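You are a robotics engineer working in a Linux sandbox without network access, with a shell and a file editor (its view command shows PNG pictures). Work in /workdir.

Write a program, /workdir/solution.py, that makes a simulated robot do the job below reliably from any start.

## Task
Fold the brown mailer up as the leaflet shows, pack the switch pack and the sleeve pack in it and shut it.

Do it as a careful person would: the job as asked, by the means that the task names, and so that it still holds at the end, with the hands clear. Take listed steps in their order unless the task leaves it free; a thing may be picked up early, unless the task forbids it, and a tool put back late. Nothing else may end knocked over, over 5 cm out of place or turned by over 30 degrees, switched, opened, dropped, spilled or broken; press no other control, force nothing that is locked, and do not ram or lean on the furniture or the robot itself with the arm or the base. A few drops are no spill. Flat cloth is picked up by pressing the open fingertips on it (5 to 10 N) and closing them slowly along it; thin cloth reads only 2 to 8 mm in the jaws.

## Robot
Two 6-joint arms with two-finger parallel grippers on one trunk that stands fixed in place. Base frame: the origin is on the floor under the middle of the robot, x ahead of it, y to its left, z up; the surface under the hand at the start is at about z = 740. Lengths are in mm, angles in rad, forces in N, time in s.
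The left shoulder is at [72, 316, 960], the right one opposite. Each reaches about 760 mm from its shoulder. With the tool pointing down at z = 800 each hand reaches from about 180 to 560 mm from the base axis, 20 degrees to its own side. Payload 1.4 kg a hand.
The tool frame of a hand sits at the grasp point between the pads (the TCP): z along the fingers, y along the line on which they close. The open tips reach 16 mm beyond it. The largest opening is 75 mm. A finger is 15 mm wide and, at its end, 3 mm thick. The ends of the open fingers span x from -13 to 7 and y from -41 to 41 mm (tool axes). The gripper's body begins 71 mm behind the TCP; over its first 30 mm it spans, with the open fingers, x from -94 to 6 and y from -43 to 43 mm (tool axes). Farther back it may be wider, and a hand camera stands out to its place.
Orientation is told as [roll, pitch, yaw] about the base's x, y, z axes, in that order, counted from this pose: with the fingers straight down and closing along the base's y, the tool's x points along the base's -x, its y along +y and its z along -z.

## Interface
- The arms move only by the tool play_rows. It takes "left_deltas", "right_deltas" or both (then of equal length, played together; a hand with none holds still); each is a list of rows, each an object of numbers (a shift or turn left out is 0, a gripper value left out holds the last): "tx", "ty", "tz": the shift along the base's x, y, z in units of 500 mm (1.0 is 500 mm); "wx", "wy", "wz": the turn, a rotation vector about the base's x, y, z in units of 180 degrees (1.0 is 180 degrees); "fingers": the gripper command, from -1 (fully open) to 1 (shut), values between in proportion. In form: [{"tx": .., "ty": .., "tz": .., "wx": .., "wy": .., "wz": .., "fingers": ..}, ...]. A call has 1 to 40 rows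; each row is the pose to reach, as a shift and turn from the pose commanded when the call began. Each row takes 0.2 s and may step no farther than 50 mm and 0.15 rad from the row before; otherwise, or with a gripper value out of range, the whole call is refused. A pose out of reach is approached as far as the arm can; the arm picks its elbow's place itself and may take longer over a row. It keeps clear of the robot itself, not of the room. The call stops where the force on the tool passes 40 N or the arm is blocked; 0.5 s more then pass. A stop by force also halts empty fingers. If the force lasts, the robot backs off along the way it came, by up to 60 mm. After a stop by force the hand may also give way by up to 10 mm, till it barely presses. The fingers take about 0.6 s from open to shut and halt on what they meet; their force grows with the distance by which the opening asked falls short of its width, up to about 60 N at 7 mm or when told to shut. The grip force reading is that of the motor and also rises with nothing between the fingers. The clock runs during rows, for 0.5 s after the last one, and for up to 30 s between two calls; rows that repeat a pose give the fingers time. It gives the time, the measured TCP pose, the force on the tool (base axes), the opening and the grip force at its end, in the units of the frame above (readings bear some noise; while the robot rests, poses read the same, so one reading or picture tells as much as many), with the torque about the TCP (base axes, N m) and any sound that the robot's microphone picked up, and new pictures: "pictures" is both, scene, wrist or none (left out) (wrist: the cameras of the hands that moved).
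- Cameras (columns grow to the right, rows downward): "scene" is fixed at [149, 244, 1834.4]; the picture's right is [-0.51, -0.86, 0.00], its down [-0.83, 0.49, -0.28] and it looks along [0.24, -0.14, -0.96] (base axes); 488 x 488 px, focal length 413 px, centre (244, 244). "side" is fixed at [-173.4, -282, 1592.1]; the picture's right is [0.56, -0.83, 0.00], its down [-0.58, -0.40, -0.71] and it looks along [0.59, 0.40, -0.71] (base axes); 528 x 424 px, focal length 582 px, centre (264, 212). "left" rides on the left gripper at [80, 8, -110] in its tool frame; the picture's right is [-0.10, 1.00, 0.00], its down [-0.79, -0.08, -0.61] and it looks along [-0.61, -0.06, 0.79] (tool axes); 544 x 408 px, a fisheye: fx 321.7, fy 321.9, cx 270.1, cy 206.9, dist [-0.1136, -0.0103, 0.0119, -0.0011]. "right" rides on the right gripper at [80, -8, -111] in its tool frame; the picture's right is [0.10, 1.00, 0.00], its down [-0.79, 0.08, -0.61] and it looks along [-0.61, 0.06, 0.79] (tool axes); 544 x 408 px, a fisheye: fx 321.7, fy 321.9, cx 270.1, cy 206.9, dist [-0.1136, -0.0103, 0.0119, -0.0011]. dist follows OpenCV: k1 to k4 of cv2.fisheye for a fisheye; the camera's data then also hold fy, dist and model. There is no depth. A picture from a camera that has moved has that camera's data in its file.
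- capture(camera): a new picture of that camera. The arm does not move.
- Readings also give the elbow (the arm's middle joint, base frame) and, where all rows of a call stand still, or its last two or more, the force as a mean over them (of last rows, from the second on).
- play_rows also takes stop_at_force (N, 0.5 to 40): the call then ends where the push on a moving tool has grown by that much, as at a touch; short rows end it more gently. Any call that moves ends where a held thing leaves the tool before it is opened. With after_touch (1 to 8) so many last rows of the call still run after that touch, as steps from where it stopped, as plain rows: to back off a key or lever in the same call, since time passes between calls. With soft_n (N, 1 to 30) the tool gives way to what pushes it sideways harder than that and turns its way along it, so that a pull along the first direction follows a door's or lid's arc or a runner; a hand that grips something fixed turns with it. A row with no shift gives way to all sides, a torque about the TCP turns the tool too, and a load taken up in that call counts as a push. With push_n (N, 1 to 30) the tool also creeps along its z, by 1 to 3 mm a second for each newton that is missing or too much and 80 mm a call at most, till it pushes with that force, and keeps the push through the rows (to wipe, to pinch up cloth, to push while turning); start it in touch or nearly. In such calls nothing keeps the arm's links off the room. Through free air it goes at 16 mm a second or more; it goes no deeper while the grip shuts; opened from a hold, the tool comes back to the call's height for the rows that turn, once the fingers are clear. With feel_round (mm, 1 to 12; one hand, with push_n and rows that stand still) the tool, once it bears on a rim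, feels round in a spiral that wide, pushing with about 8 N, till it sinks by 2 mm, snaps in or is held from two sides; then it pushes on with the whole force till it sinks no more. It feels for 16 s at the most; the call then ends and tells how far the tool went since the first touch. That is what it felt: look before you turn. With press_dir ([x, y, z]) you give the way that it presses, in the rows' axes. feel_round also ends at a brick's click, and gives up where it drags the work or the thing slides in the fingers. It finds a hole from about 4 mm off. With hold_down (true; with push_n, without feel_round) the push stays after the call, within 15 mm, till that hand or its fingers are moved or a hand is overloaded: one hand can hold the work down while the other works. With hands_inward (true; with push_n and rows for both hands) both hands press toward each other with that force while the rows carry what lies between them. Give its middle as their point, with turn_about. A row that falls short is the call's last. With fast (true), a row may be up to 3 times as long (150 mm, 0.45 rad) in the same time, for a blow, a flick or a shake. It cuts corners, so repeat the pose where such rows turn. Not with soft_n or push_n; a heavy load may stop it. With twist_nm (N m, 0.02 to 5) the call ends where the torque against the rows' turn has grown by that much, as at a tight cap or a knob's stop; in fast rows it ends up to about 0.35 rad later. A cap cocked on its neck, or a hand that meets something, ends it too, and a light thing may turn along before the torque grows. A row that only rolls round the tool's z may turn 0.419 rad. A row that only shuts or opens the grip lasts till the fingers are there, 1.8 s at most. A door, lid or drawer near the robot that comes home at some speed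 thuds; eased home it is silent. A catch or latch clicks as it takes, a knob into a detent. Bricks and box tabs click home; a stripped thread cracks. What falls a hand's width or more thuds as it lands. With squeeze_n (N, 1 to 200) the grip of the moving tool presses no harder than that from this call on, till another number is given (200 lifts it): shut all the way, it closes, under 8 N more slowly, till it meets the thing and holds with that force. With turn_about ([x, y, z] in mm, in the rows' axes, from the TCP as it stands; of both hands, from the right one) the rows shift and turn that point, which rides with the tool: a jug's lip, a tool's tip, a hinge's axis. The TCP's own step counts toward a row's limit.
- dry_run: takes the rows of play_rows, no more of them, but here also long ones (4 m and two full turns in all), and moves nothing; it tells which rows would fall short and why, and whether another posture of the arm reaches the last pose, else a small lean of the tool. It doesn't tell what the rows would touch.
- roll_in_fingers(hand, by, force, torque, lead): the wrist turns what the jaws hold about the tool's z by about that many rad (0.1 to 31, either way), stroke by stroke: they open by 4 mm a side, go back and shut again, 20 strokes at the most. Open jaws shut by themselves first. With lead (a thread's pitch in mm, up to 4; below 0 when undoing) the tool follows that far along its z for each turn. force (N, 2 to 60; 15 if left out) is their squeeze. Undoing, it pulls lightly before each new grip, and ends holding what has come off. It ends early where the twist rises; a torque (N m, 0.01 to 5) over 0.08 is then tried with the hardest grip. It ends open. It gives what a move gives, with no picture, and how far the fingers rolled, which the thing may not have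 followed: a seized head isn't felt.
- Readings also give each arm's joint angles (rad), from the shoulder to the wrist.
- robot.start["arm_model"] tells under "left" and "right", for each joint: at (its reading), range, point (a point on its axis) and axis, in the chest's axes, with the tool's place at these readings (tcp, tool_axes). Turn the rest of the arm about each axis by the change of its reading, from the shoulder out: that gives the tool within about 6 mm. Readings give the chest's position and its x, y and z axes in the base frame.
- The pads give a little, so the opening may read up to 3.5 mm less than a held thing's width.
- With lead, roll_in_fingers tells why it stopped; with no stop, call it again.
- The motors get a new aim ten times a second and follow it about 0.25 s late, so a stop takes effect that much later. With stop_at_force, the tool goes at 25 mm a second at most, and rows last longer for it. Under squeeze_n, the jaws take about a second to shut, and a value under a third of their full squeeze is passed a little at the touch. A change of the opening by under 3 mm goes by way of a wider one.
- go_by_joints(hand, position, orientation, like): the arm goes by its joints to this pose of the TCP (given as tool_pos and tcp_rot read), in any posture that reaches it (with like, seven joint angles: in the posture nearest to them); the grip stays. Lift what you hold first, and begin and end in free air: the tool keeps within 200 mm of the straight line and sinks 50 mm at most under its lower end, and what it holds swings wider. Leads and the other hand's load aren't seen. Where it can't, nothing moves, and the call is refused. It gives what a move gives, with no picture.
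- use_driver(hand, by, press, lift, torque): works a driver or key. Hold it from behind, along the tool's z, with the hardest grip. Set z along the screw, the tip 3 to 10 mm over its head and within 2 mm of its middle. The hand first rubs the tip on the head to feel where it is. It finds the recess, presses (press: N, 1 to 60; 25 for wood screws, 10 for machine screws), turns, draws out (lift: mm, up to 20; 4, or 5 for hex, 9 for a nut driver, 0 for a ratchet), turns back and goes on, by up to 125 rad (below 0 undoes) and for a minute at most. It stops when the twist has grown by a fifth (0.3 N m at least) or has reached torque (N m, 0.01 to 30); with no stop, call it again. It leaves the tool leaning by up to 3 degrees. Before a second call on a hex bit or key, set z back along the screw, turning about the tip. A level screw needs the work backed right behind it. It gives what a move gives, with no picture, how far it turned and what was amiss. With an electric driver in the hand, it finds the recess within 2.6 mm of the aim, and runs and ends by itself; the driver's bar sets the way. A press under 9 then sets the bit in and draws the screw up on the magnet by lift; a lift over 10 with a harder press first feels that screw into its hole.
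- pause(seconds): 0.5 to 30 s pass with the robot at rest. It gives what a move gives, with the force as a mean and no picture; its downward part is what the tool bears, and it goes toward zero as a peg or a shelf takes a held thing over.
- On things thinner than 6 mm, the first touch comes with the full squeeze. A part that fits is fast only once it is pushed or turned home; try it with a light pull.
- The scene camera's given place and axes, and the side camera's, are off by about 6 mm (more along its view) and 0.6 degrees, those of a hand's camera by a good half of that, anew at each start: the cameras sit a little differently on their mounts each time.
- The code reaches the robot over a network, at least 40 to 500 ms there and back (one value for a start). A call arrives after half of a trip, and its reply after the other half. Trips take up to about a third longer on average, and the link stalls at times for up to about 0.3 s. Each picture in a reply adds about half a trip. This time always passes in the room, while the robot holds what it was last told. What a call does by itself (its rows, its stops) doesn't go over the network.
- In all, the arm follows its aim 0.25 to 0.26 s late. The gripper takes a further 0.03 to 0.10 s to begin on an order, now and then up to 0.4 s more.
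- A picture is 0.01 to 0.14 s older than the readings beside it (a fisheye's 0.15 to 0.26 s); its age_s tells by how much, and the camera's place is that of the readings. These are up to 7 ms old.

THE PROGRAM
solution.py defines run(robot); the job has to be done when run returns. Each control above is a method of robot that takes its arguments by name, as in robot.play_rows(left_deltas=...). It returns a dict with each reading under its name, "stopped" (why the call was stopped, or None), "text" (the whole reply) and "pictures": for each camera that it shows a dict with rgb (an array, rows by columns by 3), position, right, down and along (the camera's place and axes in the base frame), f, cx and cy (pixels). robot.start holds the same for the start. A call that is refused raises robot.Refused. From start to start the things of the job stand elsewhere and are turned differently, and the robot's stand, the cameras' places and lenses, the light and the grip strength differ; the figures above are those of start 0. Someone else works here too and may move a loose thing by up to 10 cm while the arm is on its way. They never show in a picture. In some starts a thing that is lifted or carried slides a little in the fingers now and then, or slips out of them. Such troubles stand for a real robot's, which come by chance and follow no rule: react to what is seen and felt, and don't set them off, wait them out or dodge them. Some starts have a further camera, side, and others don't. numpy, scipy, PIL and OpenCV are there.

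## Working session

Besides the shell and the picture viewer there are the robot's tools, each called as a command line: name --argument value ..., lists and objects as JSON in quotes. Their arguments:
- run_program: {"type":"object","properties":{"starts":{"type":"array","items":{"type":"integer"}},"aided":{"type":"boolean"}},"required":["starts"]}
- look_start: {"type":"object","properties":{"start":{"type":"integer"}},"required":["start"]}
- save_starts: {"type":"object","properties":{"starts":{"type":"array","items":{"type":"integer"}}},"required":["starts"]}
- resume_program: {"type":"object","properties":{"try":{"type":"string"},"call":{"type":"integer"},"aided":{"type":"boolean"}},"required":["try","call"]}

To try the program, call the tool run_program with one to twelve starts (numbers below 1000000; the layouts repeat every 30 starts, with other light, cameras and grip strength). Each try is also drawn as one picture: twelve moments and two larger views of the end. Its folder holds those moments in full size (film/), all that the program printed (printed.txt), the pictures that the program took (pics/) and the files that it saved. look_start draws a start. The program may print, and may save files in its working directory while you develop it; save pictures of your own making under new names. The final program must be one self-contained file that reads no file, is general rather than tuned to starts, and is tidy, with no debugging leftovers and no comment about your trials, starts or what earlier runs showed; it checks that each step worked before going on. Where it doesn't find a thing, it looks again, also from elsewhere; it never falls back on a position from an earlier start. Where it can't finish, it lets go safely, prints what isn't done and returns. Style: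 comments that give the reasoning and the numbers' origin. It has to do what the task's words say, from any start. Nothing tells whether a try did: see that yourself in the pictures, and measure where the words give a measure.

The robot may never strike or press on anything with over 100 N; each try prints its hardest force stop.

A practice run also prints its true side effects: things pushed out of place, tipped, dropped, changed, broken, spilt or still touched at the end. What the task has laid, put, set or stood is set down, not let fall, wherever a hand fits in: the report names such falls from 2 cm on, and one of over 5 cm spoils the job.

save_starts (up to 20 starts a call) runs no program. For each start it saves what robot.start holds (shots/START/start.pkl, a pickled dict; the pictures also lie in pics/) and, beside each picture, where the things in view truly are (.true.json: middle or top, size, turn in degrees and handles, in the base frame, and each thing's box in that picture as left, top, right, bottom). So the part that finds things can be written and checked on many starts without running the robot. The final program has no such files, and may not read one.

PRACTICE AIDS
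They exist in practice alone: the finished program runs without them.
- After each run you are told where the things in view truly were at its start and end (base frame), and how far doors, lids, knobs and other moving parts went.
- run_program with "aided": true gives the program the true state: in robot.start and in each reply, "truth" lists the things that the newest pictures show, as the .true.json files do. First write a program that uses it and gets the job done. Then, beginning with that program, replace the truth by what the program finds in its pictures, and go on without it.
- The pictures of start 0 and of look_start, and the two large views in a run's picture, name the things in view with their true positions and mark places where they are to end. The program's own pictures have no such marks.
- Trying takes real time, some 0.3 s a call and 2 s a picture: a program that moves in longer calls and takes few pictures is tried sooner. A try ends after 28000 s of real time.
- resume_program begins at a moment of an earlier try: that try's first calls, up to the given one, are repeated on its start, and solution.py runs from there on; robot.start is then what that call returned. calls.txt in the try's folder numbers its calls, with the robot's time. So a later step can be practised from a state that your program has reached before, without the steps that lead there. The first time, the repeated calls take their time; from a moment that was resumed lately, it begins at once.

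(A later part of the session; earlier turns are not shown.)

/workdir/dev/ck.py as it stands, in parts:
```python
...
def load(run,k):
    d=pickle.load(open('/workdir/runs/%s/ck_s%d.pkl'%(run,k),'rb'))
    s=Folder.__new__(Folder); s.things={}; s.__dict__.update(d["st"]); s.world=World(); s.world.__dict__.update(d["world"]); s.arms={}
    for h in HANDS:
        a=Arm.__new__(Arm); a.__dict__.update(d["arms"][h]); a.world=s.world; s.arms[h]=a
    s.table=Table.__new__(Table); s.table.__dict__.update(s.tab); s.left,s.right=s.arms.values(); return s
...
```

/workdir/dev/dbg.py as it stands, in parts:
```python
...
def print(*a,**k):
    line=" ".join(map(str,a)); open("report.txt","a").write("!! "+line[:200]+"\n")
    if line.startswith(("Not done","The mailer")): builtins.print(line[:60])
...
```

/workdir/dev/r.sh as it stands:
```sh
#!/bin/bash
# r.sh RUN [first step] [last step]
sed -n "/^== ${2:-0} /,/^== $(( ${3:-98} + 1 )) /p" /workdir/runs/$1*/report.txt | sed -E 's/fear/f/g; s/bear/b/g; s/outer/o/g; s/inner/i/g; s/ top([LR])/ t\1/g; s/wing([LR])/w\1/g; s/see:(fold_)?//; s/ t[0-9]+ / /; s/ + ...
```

```bash
cd /workdir; bash dev/r.sh 127_start195 3 4; bash dev/r.sh 127_start195 14 15; echo; bash dev/r.sh 127_start196 19 20; echo;  bash dev/r.sh 127_start205 3 3;  bash dev/r.sh 127_start205 20 20; echo; bash dev/r.sh 127_start182 5 5
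```

```text
== 3 lay the switch pack aside
81 end 378,162,78 e(4,0,-0) 
ck 82 t131
== 4 lay the sleeve pack aside
83 end 378,162,78 e(4,0,-0)  sw(288,-350,749),0
ck 84 t133
== 5 fold the back wall
== 14 pack the switch pack
326 slide 0.81 421,-14,-44 e(1,1,1) iL=88/94 iR=90/94 oL=90 tL=93/86
331 carry_in 0.77 421,-12,-45 e(1,3,0) iR=90/94 tL=91/86
354 pack 0.77 421,-13,-45 e(1,2,0) iL=88/94 iR=90/94 tL=91/86 sw(424,-8,752),0
ck 355 t837
== 15 pack the sleeve pack
364 slide 0.87 423,10,44 e(1,2,0) iL=88/94 tL=91/86
369 carry_in 0.83 423,10,44 e(1,2,0) iL=88/94 tL=91/86
!! locate pick sleeve pack 372
!! pack the sleeve pack: the left hand can't take the sleeve pack as it lies
381 recover 0.84 422,12,44 e(-0,4,0) iL=88/94 tL=91/86 sl(251,465,748),0
401 carry_in 0.84 422,11,44 e(0,3,0) iL=88/94 tL=91/86 sl(277,460,748),0
423 pack 0.83 423,11,44 e(1,3,0) iL=88/94 tL=91/86 sl(422,5,769),0
ck 424 t983
== 16 fold the tuck flap

== 19 crease the lid
494 slide 0.82 423,-9,-2 e(-3,4,1) iR=90/94 tR=90/86
499 crease_lid 0.77 423,-9,-2 e(-3,4,1) 
504 top L (-33,5,77) m(-4,5,-4) op0.0 423,-9,-2 e(-5,-0,1) back=91 lid=83 tuck=65
511 crease_lid 0.84 425,-5,-3 e(-3,4,0) lid=52
ck 512 t1273
== 20 shut the lid
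!!    # 522 stopped in row 13 (left hand): the held thing left the tool; the commanded pose is now the measured one
529 top L (-42,8,68) m(2,4,1) op55.7 425,-5,-3 e(-2,3,1) front=85 lid=91 tuck=88
537 shut_lid 0.81 425,-4,-3 e(-3,5,1) lid=91/85
541 shut_lid 0.69 425,-4,-3 e(-3,5,1) 
ck 542 t1353
!! The mailer is folded, packed and shut.

== 3 lay the switch pack aside
!! PACK SHIFT pick switch pack (517,-212) (482,-230) 67
!! PACK SHIFT pick switch pack (482,-230) (464,-242) 70
87 end 416,40,21 e(-5,-7,0)  sw(470,-234,749),0
ck 88 t122
== 4 lay the sleeve pack aside
== 20 shut the lid
!!    # 508 stopped in row 4 (right hand): the force on the tool passed its limit at 40 N (the readings are from after the stop); the commanded pose is now the measured one
518 top L (-38,7,68) m(6,2,1) op55.5 418,4,-0 e(-6,-8,1) lid=91 tuck=88
526 shut_lid 0.80 419,7,-1 e(-6,-5,-0) iL=89/94 lid=91/85 tL=90/86
530 shut_lid 0.74 418,6,-1 e(-7,-6,-0) iL=89/94 tL=90/86
ck 531 t1211
!! The mailer is folded, packed and shut.

== 5 fold the back wall
112 drag 0.95 404,40,33 e(4,-7,-1)  sl(384,388,748),0
117 pry 0.95 404,41,33 e(4,-6,-1) 
!!    # 118 stopped in row 5 (left hand): the force on the tool passed its limit at 40 N (the readings are from after the stop); the commanded pose is now the measured one
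121 pry 0.98 405,44,33 e(4,-4,-1) bL=6
123 pry 0.97 405,44,33 e(4,-4,-1) 
126 pry 0.97 405,44,33 e(4,-4,-0) bL=39
135 top L (57,101,31) m(-17,-2,2) op2.8 405,44,33 e(31,0,27) back=145 bL=-18 bR=-18 lid=-8 wL=-30
142 wall 0.96 423,45,19 e(3,-5,-0) bL=5 bR=-11 wL=-18
ck 143 t253
== 6 lift the front wall
```

```bash
cd /workdir; cat src/e_bench.py
```

```text
def bench_at(x, y, heading):
    return pose(turn(Z, heading), (x, y, TABLE))


def poses_of(arm, stops):
    stops = [stop if isinstance(stop, dict) else {"to": stop} for stop in stops]
    return [(arm, stop["to"], stop.get("force", np.zeros(3))) for stop in stops if "to" in stop]


class Bench(Rig):
    """Seeing, holding and shifting the mailer. Most poses are given in the bench frame, which goes with the
    mailer: its origin is on the table under the middle of the floor, x points to the lid and y to the left.
    A place of the mailer is that frame's x, y and heading."""
    table = None
    measured = 0    # how many arms are calibrated
    unsure = ()     # the creases that the move under way may leave at any angle
    latched = ""    # the sides, L and R, whose tabs are home

    def bench(self):
        return bench_at(*self.place())

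    def place(self):
        return np.array([self.world["x"], self.world["y"], wrap(self.world["yaw"] + 90)])

    def put(self, point, R, at=TIP):
        return self.bench() @ hand_at(point, R, at)

    def along(self, *vector):
        return self.bench()[:3, :3] @ np.array(vector, float)

    # Seeing

    def track(self):
        """Look from above whether the mailer has been shifted, and follow it if so."""
        w, view = self.world, self.view("scene")
        score, x, y, yaw = find_mailer(view, w, 140, w["yaw"] + np.arange(-48, 49, 3))
        elsewhere = np.hypot(x - w["x"], y - w["y"]) > 7 or abs(yaw - w["yaw"]) > 2
        shifted_ = elsewhere and score > find_mailer(view, w, 4, [w["yaw"]])[0] + 0.05
        if shifted_:
            w.expect(x=(x, 6), y=(y, 6), yaw=(yaw, 3))
        if w.spread("yaw") > 2.5:
            w.fit([view])
        return shifted_

    def see(self, moved=1.0, doubt=(), cameras=HANDS, **beliefs):
        """Bring the mailer's place and creases up to date. It may have moved by so many mm; the beliefs say
        what the last move should have left, and the creases in doubt may be at any angle."""
        w = self.world
        held_fast = [part + tag for tag in self.latched for part in ("fear", "bear", "outer", "top", "inner")]
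        w.loosen(moved, **{name: 2.5 for name, F in w.panels().items() if name != "floor" and name not in held_fast
                           and w.spread(name) < 5 and apply(F, OUTLINES[name])[:, 2].max() > TABLE + 10})
        w.expect(**beliefs)
        # A shift seen from above may also be a flap that stands otherwise than believed, so both places are tried.
        priors = [w.saved()]
        if moved > 5 or w.spread("yaw") > 3.5:
            self.track()
            priors.append(w.saved())
        views, results = [self.view(name) for name in cameras], []
        for prior in priors:
            w.restore(prior)
            results.append((self.explain(views, doubt), w.saved(), prior))
        share, fitted, prior = max(results, key=lambda result: result[0])
        w.restore(fitted if share > 0.35 else prior)
        if share <= 0.35:
            raise Trouble("the mailer does not look as it should")
        return share

    def explain(self, views, doubt):
        """Fit the model to these pictures, trying all shapes of the flaps in doubt."""
        w, before = self.world, self.world.saved()
        share = w.fit(views)
        for name in doubt:
            names, angles = SHAPES.get(name, ([name], np.arange(-24, 125, 4.0)[:, None]))
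            angles = np.r_[[[w[n] for n in names]], angles]
            scores = w.scan(views, names, angles, self.table)
            # Each degree from the belief has to be paid for with 3 mm2; an ear that stands out gives 600 and more.
            scores[1:] -= 60 + 3 * abs(angles[1:] - angles[0]).max(1)
            if scores.argmax():
                w.restore(before)
                w.expect(**{n: (angle, 8) for n, angle in zip(names, angles[scores.argmax()])})
                before = w.saved()
                share = w.fit(views)
        return share

    def watch(self, *arms, opening=75, level=False):
        """Free hands go to where their cameras look into the mailer from their side, or level across its top."""
        x, y, height, yaw, lean = (-15, 150, 32, 88, 40) if level else (-25, 180, 170, 75, 26)
        for arm in arms:
            self.release(arm)
            *middle, heading = self.place()
            self.travel(arm, bench_at(*middle, np.clip(heading, -12, 12))
                        @ hand_at((x, arm.sign * y, height), aim(-arm.sign * yaw, lean)), opening)

    def rest(self, *arms):
        for arm in arms:
            self.release(arm)
            self.travel(arm, hand_at((290, arm.sign * 410, 920), aim(arm.sign * 15, 15)), 75)

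    # Taking hold and letting go

    def approach(self, arm, task, target, opening, back=(0, 0, -50)):
        """Bring the hand to `back` (tool axes) short of target(). Unless the other hand holds the mailer,
        someone may shift it meanwhile, and then the hand follows it."""
        self.release(arm)
        for _ in range(3):
            self.travel(arm, target() @ pose(None, back), opening)
            if self.other(arm).task or not self.track():
                break
            self.see(3)
        arm.task, arm.way_out = task, (opening, back)

    def release(self, *arms):
        """Take the force off, open the jaws and draw back the way the hand came."""
        for arm in arms:
            if arm.task:
                (opening, back), arm.task = arm.way_out, None
                ways = [arm.goal @ pose(None, back), shifted(arm.goal, 40 * Z), arm.goal]
                self.move(arm, {}, dict(open=opening, rows=1 + 2 * (abs(opening - arm.opening) > 3)),
                          max(ways, key=lambda T: min(arm.room(T), -0.03)), speed=70, squeeze_n=200)

    def pinch(self, arm, least=0.6):
        """Shut the jaws on card. One thickness reads 1 to 3 mm, since the pads give."""
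        self.move(arm, dict(open=0, rows=5))
        if not least < arm.opening < least + 6:
            raise Trouble(f"the {arm.hand} hand's jaws read {arm.opening} mm on the {arm.task}")

    def press_pose(self, point, R, opening):
        return self.put(point, R, low_corner(R, opening))

    def flap_pose(self, arm):
        return max((self.press_pose((0, arm.sign * 163, 3), aim(-arm.sign * yaw, 35), 75) for yaw in (90, 70, 50, 30)),
                   key=lambda T: min(arm.room(T), 0.3))

    def hold_flap(self, arm):
        """Pin the blank by the flat side flap, with both fingertips so that it can't turn."""
        if arm.task != "side flap":
            self.approach(arm, "side flap", lambda: self.flap_pose(arm), 75, (0, 0, -32))
            self.move(arm, self.flap_pose(arm), dict(force=-18 * Z), speed=40)

    def front_pose(self, arm, angle=None):
        w = self.world
        fold = w.panels(front=w["front"] if angle is None else angle)["front"] @ inv(w.panels(front=90)["front"])
        return fold @ self.put((-56.5, arm.sign * 38, 30), aim(-arm.sign * 90, 42))

    def hold_front(self, arm, angle):
        """Pinch the front wall from above, set it to this angle and press it down."""
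        if arm.task != "front wall":
            self.approach(arm, "front wall", lambda: self.front_pose(arm), 30, (0, 0, -60))
            self.move(arm, self.front_pose(arm), speed=50)
            self.pinch(arm)
        self.move(arm, dict(to=self.front_pose(arm, angle), force=-9 * Z, rows=4))
        self.world.expect(front=(angle, 4))

    def side_pose(self, arm):
        return self.put((-18, arm.sign * 90, 30), aim(0, 37))

    def side_hold(self, arm):
        return [(arm, self.side_pose(arm), -10 * Z)]

    def hold_side(self, arm, force=8):
        """Pinch the finished side wall (10 mm thick) from above and press it down."""
        if arm.task != "side wall":
            self.approach(arm, "side wall", lambda: self.side_pose(arm), 32, (-26, 0, -51))
            self.move(arm, self.side_pose(arm), speed=60)
            self.pinch(arm, 6)
        self.move(arm, dict(force=-force * Z))

    # Shifting the mailer

    def crowding(self, card):
        """A function of the bench frame: what these points of the mailer would lack of 12 mm from other things."""
        card = apply(inv(self.bench()), card[::2])
        tree = cKDTree(np.concatenate([[(0, 0, 0)], *(p for name, p in self.things.items() if name != "leaflet")]))

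        def lack(G):
            points = apply(G, card)
            gaps = self.table.leaflet_gap(points), tree.query(points, distance_upper_bound=12)[0].min()
            return sum(max(0, 12 - gap) for gap in gaps) + max(0, self.table.edge + 75 - G[0, 3])
        return lack

    def bring(self, wish, poses, shapes=(), by=None):
        """The wrists turn little, so each step wants the mailer in a place of its own. Find the place nearest to
        the wish where these hand poses have room, and the mailer too, also in the shapes that it will take;
        then shift it there: with one hand on a finished side wall, else by dragging."""
        B, things = self.bench(), np.concatenate([[(0, 0, 0)], *self.things.values()])
        crowding = self.crowding(np.concatenate([self.card(), *shapes]))

        def lack(place, most=np.inf):
            G = bench_at(*place)
            total = 6 * crowding(G)
            for arm, T, force in poses:
                if total < most:
                    T = G @ inv(B) @ T
                    room, free = arm.room(T), arm.clearance(T, {30}, things, 0)
                    if room > -1 and force.any():
                        free = min(free, mount_gap(chain(arm.hand, arm.command(T, force))))
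                    total += 600 * max(0, 0.06 - room) + 4 * max(0, 10 - free)
            return total
        steps = np.array(list(itertools.product(range(-100, 41, 10), range(-60, 61, 15), range(-12, 13, 3))))
        distances, least, goal = np.linalg.norm(steps * (0.4, 0.5, 2), axis=1), np.inf, None
        for k in distances.argsort():
            if distances[k] >= least:
                break
            cost = distances[k] + lack(wish + steps[k], least - distances[k])
            if cost < least:
                least, goal = cost, wish + steps[k]
        for k in range(16):
            off = goal - self.place()
            if np.hypot(*off[:2]) < 22 and abs(wrap(off[2])) < 5 and lack(self.place()) <= lack(goal) + 20 + 10 * k:
                return
            self.slide(by, goal) if by else self.drag(goal)
        raise Trouble("the mailer can't be brought to where the hands reach it")

    def slide(self, arm, goal):
        """Shift the box by its side wall, with the other hand out of the way of the lid."""
        other = self.other(arm)
        if other.task or abs(wrap(goal[2] - self.place()[2])) > 15:
            self.rest(other)
        self.hold_side(arm, 1)
        B = self.bench()
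        self.move(arm, *[dict(to=between(B, bench_at(*goal), s) @ inv(B) @ arm.goal, force=-Z)
                         for s in np.linspace(0, 1, 7)[1:]], dict(force=-8 * Z))
        self.world.expect(x=(goal[0], 6), y=(goal[1], 6), yaw=(goal[2] - 90, 3))
        self.see(cameras=("scene", arm.hand))

    def next_place(self, goal):
        """Where one stroke is to take the blank: up to 25 degrees and 45 mm on, clear of the other things."""
        now, crowding = self.place(), self.crowding(self.card())

        def middle(place):      # of the whole blank, which turns in the least room about this point
            return apply(bench_at(*place), 44 * X)[:2]
        ahead, turning, options = middle(goal) - middle(now), wrap(goal[2] - now[2]), []
        for share, dx, dy in itertools.product((1, 0.5, 0), (0, -8, -20, -40, -70), (0, -20, 20, -50, 50)):
            step = ahead / max(1, np.linalg.norm(ahead) / 45) + (dx, dy)
            step /= max(1, np.linalg.norm(step) / 45)
            part = share * np.clip(turning, -25, 25)
            place = np.r_[middle(now) + step - middle((0, 0, now[2] + part)), now[2] + part]
            options.append((np.linalg.norm(ahead - step) / 2 + 3 * abs(turning - part)
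                            + 3 * sum(crowding(bench_at(*p)) for p in (place, (now + place) / 2)), tuple(place)))
        return min(options)[1]

    def strokes(self, arm, place):
        """Where this hand can press on flat card, best first, and how far it then goes to take the blank to that place.
        Card grips the table as well as it grips the finger, so it follows by only 0.6 of the stroke."""
        g, F, D, card = arm.sign, self.world.panels(), bench_at(*place) @ inv(self.bench()), self.card()
        raised = card[card[:, 2] > TABLE + 10]
        standing, later = (np.concatenate([[(0, 0, 0)], p, *self.things.values()]) for p in (raised, apply(D, raised)))
        spots = [apply(F[NAMES[panel_at(np.array([s * u, v]))]], (s * u, v, HALF)) for s in (1, -1)
                 for u, v in ((178, 0), (125, 0), (25, 240), (90, 185), (90, -85), (40, 0))]
        for p in sorted(spots, key=lambda p: -g * (p + apply(D, p))[1]):
            way = (apply(D, p) - p) / 0.6
            start = p + Z - way * min(0.2, 20 / (np.linalg.norm(way) + 1))
            bearing = deg(np.arctan2(p[1] - 300 * g, p[0] - 60))
            if p[2] < TABLE + 7 and min(start[0], start[0] + way[0]) > self.table.edge + 20:
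                for R in (aim(-g * 60, 20, g * 10), aim(bearing, 30), aim(bearing, 50), aim(-g * 80, 5, g * 10)):
                    T = hand_at(start, R)
                    if all(arm.room(P) > 0.08 and arm.clearance(P, {0}, near, 0) > 8
                           for P, near in ((T, standing), (shifted(T, 22 * Z), standing), (shifted(T, way), later),
                                           (shifted(T, way) @ pose(None, -60 * Z), later))):
                        yield T, way

    def pair_of_strokes(self, place):
        """The best strokes of the two hands with which the arms stay 5 cm apart."""
        L, R = self.left, self.right

        def apart(left, right):
            a, b = (crust([*apply(T, hand_solids(0)), *arm_solids(chain(arm.hand, arm.posture(T)))])
                    for arm, T in ((L, left), (R, right)))
            return left[1, 3] > right[1, 3] and cKDTree(a).query(b, distance_upper_bound=50)[0].min() > 50
        pairs = itertools.product(*(enumerate(self.strokes(arm, place)) for arm in (L, R)))
        for (_, a), (_, b) in sorted(pairs, key=lambda pair: pair[0][0] + pair[1][0]):
            if apart(a[0], b[0]) and apart(shifted(*a), shifted(*b)):
                return {L: a, R: b}
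        raise Trouble("the hands reach no flat part of the blank")

    def drag(self, goal):
        """One stroke with a shut fingertip of each hand."""
        arms = self.left, self.right
        self.release(*arms)
        place = self.next_place(goal)
        strokes = self.pair_of_strokes(place)
        for arm in sorted(arms, key=lambda arm: -np.linalg.norm(self.other(arm).tip() - strokes[arm][0][:3, 3])):
            self.travel(arm, shifted(strokes[arm][0], 22 * Z), 0)
        if self.track():
            return
        plans = {}
        for arm, (T, way) in strokes.items():
            force = 3.3 * way / (np.linalg.norm(way) + 1) - 5 * Z     # friction is about 0.7
            plans[arm] = arm.line(dict(to=T, speed=35), dict(force=-5 * Z), dict(force=force),
                                  dict(to=shifted(T, way), force=force, rows=10), dict(force=force, rows=2),
                                  dict(force=-3 * Z, rows=2), dict(to=shifted(T, way) @ pose(None, -60 * Z), speed=150))
            arm.task, arm.way_out = "blank", (0, (0, 0, -40))
        self.play(plans)
        self.left.task = self.right.task = None
        self.see(x=(place[0], 12), y=(place[1], 12), yaw=(place[2] - 90, 5))
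```

```bash
cd /workdir; cat dev/dbg.py; ls runs/127_start195/ runs/127_start195/pics | head -30; grep -h -A8 "scrap tray" runs/127_start195/pics/*.true.json 2>/dev/null | head -20
```

```text
import pickle, os, traceback, glob, copy
np.set_printoptions(precision=1, suppress=True, linewidth=200)
SHORT={"front wall":"front","back wall":"back","lid":"lid","tuck flap":"tuck"}
for _a,_b in (("left","L"),("right","R")):
    for _c,_d in (("front ear","fear"),("back ear","bear"),("lid wing","wing"),("outer wall","outer"),("wall top","top"),("inner wall","inner")): SHORT[_a+" "+_c]=_d+_b
class Logged:
    def __init__(s, robot):
        s._r = robot; s.start = robot.start; s.Refused = robot.Refused; s.n=0; s.truth={}; s.t=0
    def __getattr__(s, n):
        if n.startswith("_"): raise AttributeError(n)
        f = getattr(s._r, n)
        def g(**k):
            r = f(**k); s.n+=1; s.t=r.get("t",s.t)
            for l in r["text"].split("\n"):
                if l and not l.startswith(('t:','left_','right_','chest','truth','taken','stops so')) and 'joints allow' not in l and n!="capture": print("   #",s.n,l[:160])
            if r.get("pictures"):
                for t in r.get("truth",[]):
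                    if t["name"][13:] in SHORT: s.truth[SHORT[t["name"][13:]]]=t["now"]
                    if t["name"]=="brown mailer": s.truth["M"]=(*t["centre"],t["yaw"],t["tilt"])
                    if t["name"].endswith("pack"): s.__dict__.setdefault("packs",{})[t["name"]]=t
            return r
        return g
class Dev:
    shots=0
    def view(s,name):
        v=super().view(name); s.__dict__.setdefault("fresh",[]).append(v); return v
    def _send(s,steps,options):
        q0={a:a.q.copy() for a in steps[0]}
        try: return super()._send(steps,options)
        finally:
            for a in steps[0]:
                g=s.world.true_joints(a.hand,a.goal); n=s.world.true_joints(a.hand,a.now())
                if g is None or n is None: continue
                f=lambda v:" ".join("%6.2f"%x for x in v)
                open("joints.txt","a").write("%3d %s %2d | mv %s | strain %s | lag %s | short %s | F %s | felt %s | miss %s | q %s\n"%(s.robot.n,a.hand[0],len(steps),f(deg(a.q-q0[a])),f(deg(a.strain())),f(a.lag),f(deg(g-n)),f(a.force),f(a.felt),f(a.miss()),f(a.q)))
    def report(s,tag,*a):
        w=s.world; tr=s.robot.truth; last=s.__dict__.setdefault('last',{}); new=[k for k in sorted(tr) if k!="M" and (abs(tr[k]-last.get(k,0))>2.5 or tag.startswith("see") and abs(tr[k]-w[k])>4)]
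        line="%d t%d %s %s | %.0f,%.0f,%.0f"%(s.robot.n,s.robot.t,tag," ".join("%.2f"%x if isinstance(x,float) else str(x) for x in a),*s.place())
        if "M" in tr: M=tr["M"]; line+=" e(%.0f,%.0f,%.0f)%s"%(w["x"]-M[0],w["y"]-M[1],wrap(w["yaw"]-M[3])," tilt%d"%M[4] if M[4]>2 else "")
        line+=" "+" ".join("%s=%.0f%s"%(k,tr[k],"/%.0f"%w[k] if tag.startswith("see") and abs(tr[k]-w[k])>2 else "") for k in new)
        for n,t in s.robot.__dict__.pop("packs",{}).items():
            c=np.array(t["centre"])
            if np.linalg.norm(c-last.get(n,0))>4 and (tag.startswith("see") or "down" in tag) and not (last.get(n+"in") and np.linalg.norm(c[:2]-s.place()[:2])<30):
                line+=" %s%s,%d"%(n[:2],ii(c),t["tilt"]); last[n]=c; last[n+"in"]=np.linalg.norm(c[:2]-s.place()[:2])<30
        open("report.txt","a").write(line+"\n"); last.update({k:tr[k] for k in new})
        vs=[]
        for v in s.__dict__.get("fresh",[]):
            u=copy.copy(v); u.soft=None; u.rgb=cv2.imencode(".jpg",u.rgb,[1,96,7,0x111111])[1]; u.hidden=cv2.imencode(".png",u.hidden)[1]; vs.append(u.__dict__)
        pickle.dump(dict(n=s.robot.n,tag=tag,views=vs,world=dict(w.__dict__),truth=dict(tr),arms={h:(a.now(),a.opening,a.q) for h,a in s.arms.items()},full={h:{k:v for k,v in a.__dict__.items() if k!="world"} for h,a in s.arms.items()},st={k:getattr(s,k,None) for k in ("latched","unsure","packs")}),open("shots.pkl","ab"))
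        s.fresh=[]; s.robot.truth={}
    def see(s,*a,**k):
        sh="FAIL"
        try: sh=super().see(*a,**k); return sh
        finally: s.report("see:"+caller(),sh)
    def track(s):
        r=super().track()
        if r and caller()!="see": s.report("MOVED:"+caller())
        return r
    def note_pack(s,name,T):
        P=s.packs.get(name)
        if P is not None and T is not None and np.linalg.norm(P[:3,3]-T[:3,3])>14: print("PACK SHIFT",caller(),name,ii(P[:2,3]),ii(T[:2,3]),s.robot.n)
        super().note_pack(name,T)
    def locate(s,name):
        print("locate",caller(),name,s.robot.n); super().locate(name)
    def snap(s,tag,arm):
        if "truth" in s.robot.start or PEEK:
            for c in ("side" if "side" in s.fixed else "scene",arm.hand): s.view(c)
        s.report(tag,arm.tag,ii(apply(inv(s.bench()),arm.tip())),"m"+ii(arm.miss()@s.bench()[:3,:3]),"op%.1f"%arm.opening)
    def move(s,arm,*a,**k):
        super().move(arm,*a,**k); s.mover=arm.hand
        if caller() in SNAP: s.snap(caller(),arm)
    def travel(s,arm,T,opening=None):
        d=DROP.get(int(os.getcwd().split("start")[1].split("_")[0]))
        if d and arm.load is not None and caller()=="carry_in" and arm.task.startswith(d[0]) and not s.__dict__.get("dropped"):
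            rows=s.route(arm,T); k=next((i for i,r in enumerate(rows) if np.linalg.norm(r[0][:2,3]-s.place()[:2])<=d[1]),None)
            if k is not None:
                s.dropped=True; s.play({arm:rows[:k+1]+[(rows[k][0],rows[k][1],arm.opening+12)]*3}); s.snap("see:drop",arm); raise Trouble("DROPPED")
        super().travel(arm,T,opening)
    def wait(s,t):
        if t>2: s.snap("top",s.arms[s.mover])
        super().wait(t)
    def attempt(s,what,step,*args):
        done=s.__dict__.setdefault("finished",[])
        if what in done: return
        if len(done)>=UPTO: raise Trouble("upto")
        open("report.txt","a").write("== %d %s\n"%(len(done),what))
        try: super().attempt(what,step,*args)
        finally:
            if s.__dict__.get("fresh"): s.report("see:end")
        done.append(what); s.check("s%d"%len(done))
    def check(s,tag):
        st={k:v for k,v in s.__dict__.items() if k not in("robot","world","arms","left","right","views","overview","fresh","table")}; st["tab"]=s.table.__dict__
        d=dict(st=st,world=s.world.__dict__,arms={h:{k:v for k,v in a.__dict__.items() if k!="world"} for h,a in s.arms.items()},overview=[v.__dict__ for v in s.__dict__.get("overview",[])])
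        r=s.robot.pause(seconds=0.5); d["n"]=s.robot.n; d["tag"]=tag; d["key"]=np.r_[r["t"],r["left_tool_pos"],r["right_tool_pos"]]
        pickle.dump(d,open("ck_%s.pkl"%tag,"wb")); open("report.txt","a").write("ck %d t%d\n"%(s.robot.n,s.robot.t))
        open("/workdir/dev/ck.txt","a").write(" ".join(map(str,d["key"]))+" "+os.path.abspath("ck_%s.pkl"%tag)+"\n")
        if not QUIET: print("CHECKPOINT",tag,"call",s.robot.n)
DROP={}
QUIET=True; SNAP=set(); UPTO=99; PEEK=False
import builtins,sys
def print(*a,**k):
    line=" ".join(map(str,a)); open("report.txt","a").write("!! "+line[:200]+"\n")
    if line.startswith(("Not done","The mailer")): builtins.print(line[:60])
def ii(v): return "("+",".join("%d"%round(x) for x in v)+")"
def caller(): return sys._getframe(2).f_code.co_name
def run(robot):
    s,tag=begin(robot,Folder)
    try: s.work()
    except Exception: print(traceback.format_exc()[-200:]); raise
def restore(robot,run,n):
    """state as reported at call n of that run"""
    d=glob.glob("/workdir/runs/"+run)[0]; k=[int(l.split()[1]) for l in open(d+"/report.txt") if l.startswith("ck ")]
    s,_=begin(robot,Folder,d+"/ck_s%d.pkl"%(int(open(d+"/report.txt").read().split("== ")[1].split()[0])+sum(c<=n for c in k))); f=open(d+"/shots.pkl","rb")
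    while True:
        r=pickle.load(f)
        if r["n"]==n: break
    s.world.__dict__.update(r["world"]); s.robot.n=n; s.__dict__.update(r.get("st",{}))
    for h,a in s.arms.items():
        if "full" in r: a.__dict__.update(r["full"][h])
        else: a.told=read_pose(robot.start,h); a.goal=a.now(); a.task=None
    return s
def tell(s,tag,arm,*names):
    s.view(arm.hand); s.view("side" if "side" in s.fixed else "scene"); tr=dict(s.robot.truth)
    builtins.print(s.robot.n,tag,ii(apply(inv(s.bench()),arm.tip())),"op%.1f"%arm.opening,*["%.1f"%tr.get(k,np.nan) for k in names]); s.report(tag); return tr
def begin(robot,cls,given=None):
    robot=Logged(robot); C=type("D",(Dev,cls),{}); r=robot.start
    if r["t"]==0: return C(robot),None
    key=np.r_[r["t"],r["left_tool_pos"],r["right_tool_pos"]]
    e,_,f=min((np.abs(np.array(l.split()[:7],float)-key).sum(),-i,l.split()[7]) for i,l in enumerate(open("/workdir/dev/ck.txt")))
    f=given or f; d=pickle.load(open(f,"rb")); print("resumed",f,"mismatch %.1f"%e)
    s=C.__new__(C); s.things={}; s.__dict__.update(d["st"]); s.robot=robot; robot.n=d["n"]; s.world=World(); s.world.__dict__.update(d["world"]); s.arms={}
    for h in HANDS:
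        a=Arm.__new__(Arm); a.__dict__.update(d["arms"][h]); a.world=s.world; a.read(r); s.arms[h]=a
    s.table=Table.__new__(Table); s.table.__dict__.update(s.tab); s.left,s.right=s.arms.values(); s.overview=[]
    for v in d["overview"]: u=View.__new__(View); u.__dict__.update(v); s.overview.append(u)
    return s,d["tag"]
runs/127_start195/:
calls.txt
ck_s1.pkl
ck_s10.pkl
ck_s11.pkl
ck_s12.pkl
ck_s13.pkl
ck_s14.pkl
ck_s15.pkl
ck_s16.pkl
ck_s17.pkl
ck_s18.pkl
ck_s19.pkl
ck_s2.pkl
ck_s20.pkl
ck_s21.pkl
ck_s3.pkl
ck_s4.pkl
ck_s5.pkl
ck_s6.pkl
ck_s7.pkl
ck_s8.pkl
ck_s9.pkl
film
film.png
joints.txt
pics
printed.txt
report.txt
shots.pkl
```

View /workdir/runs/127_start195/film.png

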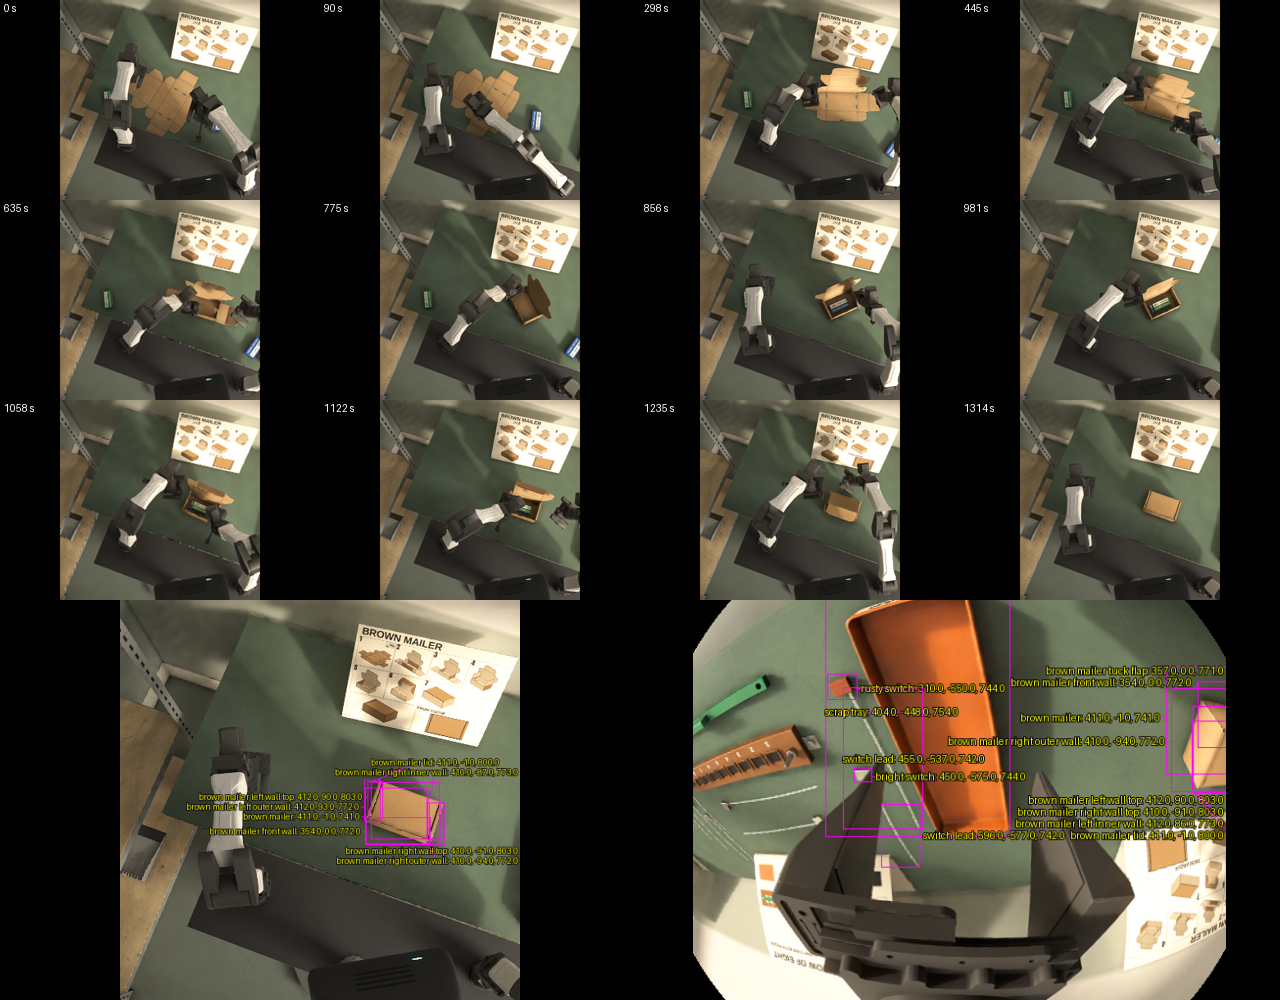

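```bash
cd /workdir; cat src/c_x_things.py | sed -n 45,139p; cat src/f_setup.py; cd dev; python3 - <<'E'
import pickle,numpy as np,glob,json
d=pickle.load(open('/workdir/runs/127_start195/ck_s3.pkl','rb'))
for k,p in d['st']['things'].items(): print(k,len(p),p.min(0).round(),p.max(0).round())
for f in glob.glob('/workdir/shots/15/pics/*right*.true.json'):
    j=json.load(open(f)); j=j if isinstance(j,list) else j.get('things',j)
    for t in j:
        if 'tray' in t['name']: print(t)
E
```

```text
            ray = apply(pose(turn(Z, yaw), M[:3, 3]), outline) - eye
            shadow = eye + ray * (TABLE - eye[2]) / ray[:, 2:] - M[:3, 3]
            cv2.fillPoly(shape, [np.round((shadow[:, 1::-1] + half) / cell).astype(np.int32)], 1)
        ring = cv2.dilate(shape, np.ones((9, 9), np.uint8)) - shape
        score, row, col = best_match([card, card.clip(0)], [shape / shape.sum(), -ring / shape.sum()])
        best = max(best, (score, xs[row], ys[col], yaw))
    return best


def find_pack(view, name, centre, reach, under=TABLE):
    """The pose of a pack that lies on the level `under` within reach of centre, or None.
    Its top is inked, with a white label along one half."""
    (length, width, height), mix, full = PACKS[name]
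    yaws = np.arange(0, 360, 10.0)
    for cell in (3.0, 1.5):
        xs, ys = square(centre, max(reach + 75, 150), cell)
        light, _ = tint(view, xs, ys, under + height)
        near = abs(xs - centre[0]) <= reach + 75
        light, xs, ys = light[near][:, near], xs[near], ys[near]
        images = np.clip(light @ mix / full, 0, 1), np.clip(light.min(2) / 0.35, 0, 1)
        best = (-1,)
        for yaw in yaws:
            a, b, _ = np.moveaxis(mesh(*square((0, 0), 75, cell), 0) @ turn(Z, yaw), 2, 0)
            outside = np.maximum(abs(a) - length / 2, abs(b) - width / 2)
            label = (abs(a) < 0.455 * length) & (abs(b + 0.19 * width) < 0.24 * width)
            inked, ring = (outside < 0) & ~label, (outside > 2) & (outside < 14)
            inked, label, ring = (mask / mask.sum() for mask in (inked, label, ring))
            score, row, col = best_match(images, (inked - (label + ring) / 2, (label - ring) / 2))
            best = max(best, (score, xs[row], ys[col], yaw))
        # A white strip with no ink round it scores 0.5 at the most.
        if best[0] < 0.55:
            return None
        centre, reach, yaws = best[1:3], 9, best[3] + np.arange(-8, 9, 2.0)
    return pose(turn(Z, best[3]), (*centre, under + height / 2))


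class Table:
    """What a picture from above shows of the table: its front edge, the leaflet, the tray and the bare top."""

    def __init__(self, view):
        self.cell = 5.0
        self.xs, self.ys = np.arange(100, 1000, self.cell), np.arange(-750, 750, self.cell)
        light, seen = tint(view, self.xs, self.ys, TABLE)
        light = cv2.blur(light, (3, 3))
        places = mesh(self.xs, self.ys, TABLE)

        def biggest(mask, least):
            blobs = ndimage.label(ndimage.binary_opening(ndimage.binary_fill_holes(mask), np.ones((least, least))))[0]
            return (blobs > 0) & (blobs == np.bincount(blobs[blobs > 0], minlength=1).argmax())
        # The table stands square to the robot. Its edges are where the count of cells with the top's colour,
        # less those with another, is greatest. Card may overhang, so it counts for neither. A much lighter green
        # is the floor in front, but to the sides it may be sunlight on the top.
        green, pale = (light @ GREEN > -0.045) & (abs(light @ RED) < 0.12), light.mean(2) > 0.4
        vote = np.where(green & ~pale, 1, -1) * (seen & (light @ RED < 0.2))
        self.edge = self.xs[vote[self.xs < 550][:, abs(self.ys) < 380].sum(1).cumsum().argmin()]
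        self.unseen = places[~seen][::7]
        # A strip across the table has 43 cells. It needs a lead of 4, so that stray ones don't bridge what is hidden.
        count = ((vote * ~(green & pale))[abs(self.xs - self.edge - 130) < 110].sum(0) - 4).cumsum()
        # A shadow may look like an end, but the table is wider than the robot (450 mm to either side).
        self.ends = self.ys[[np.where(self.ys <= -450, count, np.inf).argmin(),
                             np.where(self.ys >= 450, count, -np.inf).argmax()]]
        self.leaflet = self._tent(places[biggest((light.min(2) > 0.3) & (light @ GREEN < -0.05) & (places[..., 0] > 520)
                                                 & (abs(places[..., 1]) < 400), 3)])
        # The tray is 360 mm long and 28 mm high. Either of its ends may be out of sight.
        tray = biggest(light @ RED > 0.52, 5)
        if tray.any():
            first, last = self.xs[tray.any(1)][[0, -1]]
            tray = np.outer(tray.any(1) | (last - 360 < self.xs) & (self.xs < first + 360), tray.any(0))
        self.tray = places[::2, ::2][tray[::2, ::2]] + 28 * Z

    def under(self, places):
        """Which of these places (x, y) are on the table, in front of the leaflet."""
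        x, y = np.moveaxis(places, -1, 0)
        return (x > self.edge) & (places @ self.back[:2] < self.near) & (self.ends[0] < y) & (y < self.ends[1])

    def leaflet_gap(self, points):
        """How far these points stay in front of the leaflet."""
        return (self.near + 0.27 * (points[:, 2] - TABLE) - points @ self.back).min()

    def _tent(self, white):
        """Points on the leaflet, a tent of 280 mm height: its foot is the long near side of the white patch."""
        self.back, self.near = X, self.edge + 400
        if len(white) < 300:
            return np.zeros((0, 3))
        white = white[white[:, 0] < white[:, 0].min() + 130]
        hull = white[cv2.convexHull(white[:, :2].astype(np.float32), returnPoints=False)[:, 0]]
        backs = [turn(Z, a) @ X for a in range(-25, 26)]
        back = max(backs, key=lambda d: (white @ d < (hull @ d).min() + 14).sum())
        along, near = np.cross(Z, back), (hull @ back).min()
        self.back, self.near = back, near
        foot = white[white @ back < near + 30] @ along
        # It leans back by more than the 15 degrees that are allowed for.
        return np.array([(near + 0.27 * h + depth) * back + a * along + (TABLE + h) * Z
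                         for k, a in enumerate(np.linspace(foot.min(), foot.max(), 23)) for h in range(0, 281, 14)
                         for depth in (range(0, 150, 20) if k % 22 == 0 else (0,))])


class Setup(Bench):
    """Finding the things, and measuring the arms against the flat blank."""

    def stand_back(self, *arms):
        """The arms fold up and swing outwards as far as is safe, where they hide least from the scene camera."""
        for arm in arms:
            self.release(arm)
            poses = [pose(turn(Z, arm.sign * yaw), (60, arm.sign * 300, 975)) @ hand_at(195 * X, aim(0, 8))
                     for yaw in range(80, 0, -10)]
            points = self.obstacles(arm)
            self.travel(arm, max(poses, key=lambda T: min(arm.clearance(T, {75}, points), 20)), 75)

    def note_table(self, view):
        """Furniture may stand beyond the table's ends, so the arms stay within 5 cm of them."""
        self.table = Table(view)
        self.things = {"leaflet": self.table.leaflet, "tray": self.table.tray}
        for arm, end in zip((self.right, self.left), self.table.ends):
            arm.bound = max(arm.bound, min(abs(end) + 50, arm.utmost))

    def survey(self):
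        w = self.world
        w.expect(x=(430, 15), y=(30, 15))       # only the middle of the search, which covers all that the arms reach
        self.note_table(self.view("scene"))
        self.stand_back(self.left, self.right)
        for camera in self.fixed:
            view = self.view(camera)
            score, x, y, yaw = find_mailer(view, w, 300, np.arange(-180, 180, 3.0))
            if score > 0.5:
                w.expect(x=(x, 15), y=(y, 15), yaw=(yaw, 4))
                w.fit([view])
                self.overview = [view]
                return self.note_things()
        raise Trouble("the flat mailer is not to be seen")

    def note_things(self):
        """Read the table and the packs from the survey's picture, with the camera's place as it is now known."""
        view = self.overview[0]
        view.T = self.world.camera(view)
        self.note_table(view)
        self.packs = {}
        for name in PACKS:
            self.note_pack(name, find_pack(view, name, (450, 0), 620))

    def note_pack(self, name, T):
        self.packs[name] = T
        self.things.pop(name, None)
        if T is not None:
            half = PACKS[name][0] / 2
            self.things[name] = apply(T, lattice(-half, half, 10))

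    def viewpoint(self, arm, opening, back, height, yaw, lean, spin, at=TIP):
        """Go to a pose over the middle of the blank, leaning more or standing farther back where the arm must."""
        g, middle, points = arm.sign, apply(self.bench(), 45 * X), self.obstacles(arm)
        away = middle - (60, 300 * g, TABLE)
        bearing = deg(np.arctan2(away[1], away[0]))
        for farther, more in itertools.product((0, 25, -25, 50, -50, 80, -80, 120), range(0, 31, 6)):
            T = hand_at(middle - (back + farther) * unit(away) + height * Z,
                        aim(bearing + g * yaw, lean + more, g * spin), at)
            if arm.room(T) > 0.2 and arm.clearance(T, {opening}, points) > 35:
                return self.travel(arm, T, opening)

    def seat_camera(self, arm):
        """Find how the hand's camera sits on its mount from where it sees the open fingertips against the blank.
        An edge behind a tip or light on its face misleads by some pixels, 1 mm each, so three pictures must agree."""
        mount, model, seats = self.given_mount[arm.hand], [(5, s * 38.5, 15.5) for s in (1, -1)], []
        for back, spin in itertools.product((0, 25, -25), (0, 30, -30, -60)):
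            self.viewpoint(arm, 75, back, 0, 0, 5, spin, TIP + 0.7 * (TIP - mount[:3, 3]))
            self.track()
            view = self.view(arm.hand)
            tips = finger_tips(view, mount, 75)
            if tips is None:
                continue
            fit = optimize.least_squares(lambda d: (view.project(mount @ pose(None, d), model) - tips).ravel(), 0 * X)
            if abs(fit.fun).max() < 2:
                seats.append(fit.x)
                agreeing = [seat for seat in seats if abs(seat - np.median(seats, 0)).max() < 1]
                if len(agreeing) >= 3:
                    self.world.mount[arm.hand] = mount @ pose(None, np.mean(agreeing, 0))
                    return
        raise Trouble(f"the {arm.hand} hand's camera does not make out the fingertips")

    def calibrate(self, arm):
        """The joints read up to 4 degrees wrong, which is some 3 cm at the fingers. The blank's outline is known,
        so pictures of it from six postures give these errors, to a millimetre or two at the fingers."""
        w, good = self.world, 0
        postures = ((-20, 90, 0, 25, 0), (0, 60, -50, 40, 30), (30, 70, 0, 10, 70), (-40, 60, 0, 45, 0),
                    (20, 60, 45, 35, -50), (60, 50, 0, 0, -75))
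        self.seat_camera(arm)
        for posture in postures * 2:
            self.viewpoint(arm, 0, *posture)
            self.track()
            before = w.saved()
            if w.fit([self.view(arm.hand)], rounds=12) > 0.7:
                good += 1
            else:
                w.restore(before)
            arm.goal = arm.now()
            if good == len(postures):
                self.measured += 1
                self.note_things()
                return self.rest(arm)
        raise Trouble(f"the {arm.hand} hand's camera does not make out the blank")
leaflet 777 [ 643. -163.  740.] [ 902.  287. 1020.]Traceback (most recent call last):
  File "<stdin>", line 3, in <module>
    return umr_minimum(a, axis, None, out, keepdims, initial, where)
ValueError: zero-size array to reduction operation minimum which has no identity
```

```bash
cd /workdir; sed -n 1,44p src/c_x_things.py; cat dev/sv.py; grep -n "class View" -A48 src/c_world.py; ls shots | wc -l; ls shots/15/pics; grep -o '{[^{]*scrap tray[^}]*}' shots/15/pics/*right*.true.json | head -2
```

```text
# ---- Finding the things

GREEN, BLUE, RED = np.array([(-0.5, 1, -0.5), (-0.5, -0.5, 1), (1, -1, 0)])
# Each pack: its size, the mix of log colours that brings out its ink, and what full ink gives in that mix.
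PACKS = {"switch pack": (np.array([115, 54, 18.0]), BLUE, 0.3), "sleeve pack": (np.array([105, 46, 17.0]), GREEN, 0.12)}


def tint(view, xs, ys, z):
    """A plan of the log colours less those of the green bench top, which takes out the light and the colour cast."""
    colour, seen = view.plan(xs, ys, z)
    light = np.log(colour + 8)
    if seen.sum() < 50:
        return 0 * light, seen
    green = light @ GREEN
    return (light - np.median(light[seen & (green >= np.percentile(green[seen], 55))], 0)) * seen[..., None], seen


def square(centre, reach, cell):
    return [c + np.arange(-reach, reach + 0.1, cell) for c in centre[:2]]


def best_match(images, patterns):
    """The best sum of the images' correlations with their patterns, and the cell under the patterns' middle."""
    total = sum(cv2.matchTemplate(im.astype(np.float32), p.astype(np.float32), cv2.TM_CCORR)
                for im, p in zip(images, patterns))
    _, score, _, (col, row) = cv2.minMaxLoc(total)
    return score, row + len(patterns[0]) // 2, col + len(patterns[0]) // 2


def find_mailer(view, world, reach, yaws):
    """Where the mailer's shape, folded as believed, best covers the brown in a picture from above:
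    how well (1 is fully), x, y and yaw."""
    cell, half, M, eye = 4.0, 340, world.ground(), view.T[:3, 3]
    xs, ys = square(M[:3, 3], reach + half, cell)
    light, seen = tint(view, xs, ys, TABLE)
    # Grey is redder than the bench by about 0.15, card by 0.33 and the orange tray by 0.7.
    card = np.clip((0.17 - abs(light @ RED - 0.37)) * 20, -1, 1) * seen
    outlines = [apply(inv(M) @ F, [(*p, 0) for p in PANELS[name][3]]) for name, F in world.panels().items()]
    best = (-1,)
    for yaw in yaws:
        shape = np.zeros((int(2 * half / cell) + 1,) * 2, np.float32)
        for outline in outlines:
from q import *
import glob,json,collections,pickle
from PIL import Image
def pic(p):
    d=json.load(open(p[:-4]+'.json')); d['rgb']=np.array(Image.open(p).convert('RGB')); return d
S0=pickle.load(open('/workdir/shots/0/start.pkl','rb'))
class Rb:
    start=S0
    def capture(s,camera): return {"pictures":{camera:s.p[camera]}}
def rig(d):
    r=Rb(); s=Folder(r); r.p={c:pic(d+'000_%s.png'%c) for c in ('scene','left','right','side') if os.path.exists(d+'000_%s.png'%c)}
    for h in HANDS:
        a=s.arms[h]; q=joints_for(h,View(h,r.p[h]).given@inv(s.given_mount[h]))
        if q is not None: a.q=q
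        a.goal=a.now()
    return s
def starts():
    D={}
    for p in sorted(glob.glob('/workdir/runs/*/pics/000_scene.png'))+glob.glob('/workdir/shots/*/pics/000_scene.png'):
        d=p.split('/')[3]; t=d if 'shots' in p else d.split('start')[1]
        if t.isdigit(): D.setdefault(int(t),p[:-13])
    return D
9:class View:
10-    """One picture with its lens and its place as the robot gives it."""
11-
12-    def __init__(self, name, pic):
13-        self.name = name
14-        self.rgb = np.ascontiguousarray(pic["rgb"]).astype(np.uint8)
15-        u, _, vt = np.linalg.svd(np.array([pic["right"], pic["down"], pic["along"]], float).T)
16-        self.T = self.given = pose(u @ vt, pic["position"])    # T gets the corrected place
17-        self.f = np.array([pic["f"], pic.get("fy", pic["f"])], float)
18-        self.c = np.array([pic["cx"], pic["cy"]], float)
19-        self.dist = np.array(pic["dist"], float) if pic.get("model") == "fisheye" else None
20-        self.soft = cv2.GaussianBlur(self.rgb.astype(np.float32), (0, 0), 0.7)
21-        self.hidden = np.ones(self.rgb.shape[:2], np.uint8)
22-        self.hidden[3:-3, 3:-3] = 0
23-        if self.dist is not None:       # a fisheye's picture is dark outside a circle
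24-            rows, cols = np.indices(self.hidden.shape)
25-            self.hidden[np.hypot(cols - self.c[0], rows - self.c[1]) > 0.885 * self.f[0]] = 1
26-        self.joints = self.strain = None
27-
28-    def project(self, T, points):
29-        P = (np.asarray(points, float) - T[:3, 3]) @ T[:3, :3]
30-        if self.dist is None:
31-            return P[..., :2] / np.maximum(P[..., 2:], 1.0) * self.f + self.c
32-        r = np.maximum(np.hypot(P[..., 0], P[..., 1]), 1e-9)
33-        t = np.arctan2(r, P[..., 2])
34-        return P[..., :2] * (t * np.polyval([*self.dist[::-1], 1], t * t) / r)[..., None] * self.f + self.c
35-
36-    def ground(self):
37-        """For each pixel, the x and y at which its ray comes down to the table's height; far off if it never does."""
38-        flat = (np.dstack(np.indices(self.hidden.shape)[::-1]) - self.c) / self.f
39-        r = np.linalg.norm(flat, axis=2, keepdims=True) + 1e-9
40-        if self.dist is not None:
41-            t = np.linspace(0, 1.3, 60)
42-            flat *= np.tan(np.interp(r, t * np.polyval([*self.dist[::-1], 1], t * t), t)) / r
43-        rays = np.dstack([flat, np.ones_like(r)]) @ self.T[:3, :3].T
44-        return self.T[:2, 3] + rays[..., :2] * (TABLE - self.T[2, 3]) / np.minimum(rays[..., 2:], -1e-3)
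45-
46-    def sample(self, pixels):
47-        """The colours at these pixels, and which of them the robot doesn't hide."""
48-        g = pixels.astype(np.float32)
49-        return (cv2.remap(self.soft, g[..., 0], g[..., 1], cv2.INTER_LINEAR),
50-                cv2.remap(self.hidden, g[..., 0], g[..., 1], cv2.INTER_NEAREST, borderValue=1) == 0)
51-
52-    def plan(self, xs, ys, z):
53-        """The level plane at height z as a picture with rows along x, and where it is in sight."""
54-        return self.sample(self.project(self.T, mesh(xs, ys, z)))
55-
56-    def covered(self, *outlines):
57-        mask = np.zeros_like(self.hidden)
30
000_left.json
000_left.png
000_left.true.json
000_right.json
000_right.png
000_right.true.json
000_scene.json
000_scene.png
000_scene.true.json
000_side.json
000_side.png
000_side.true.json
```

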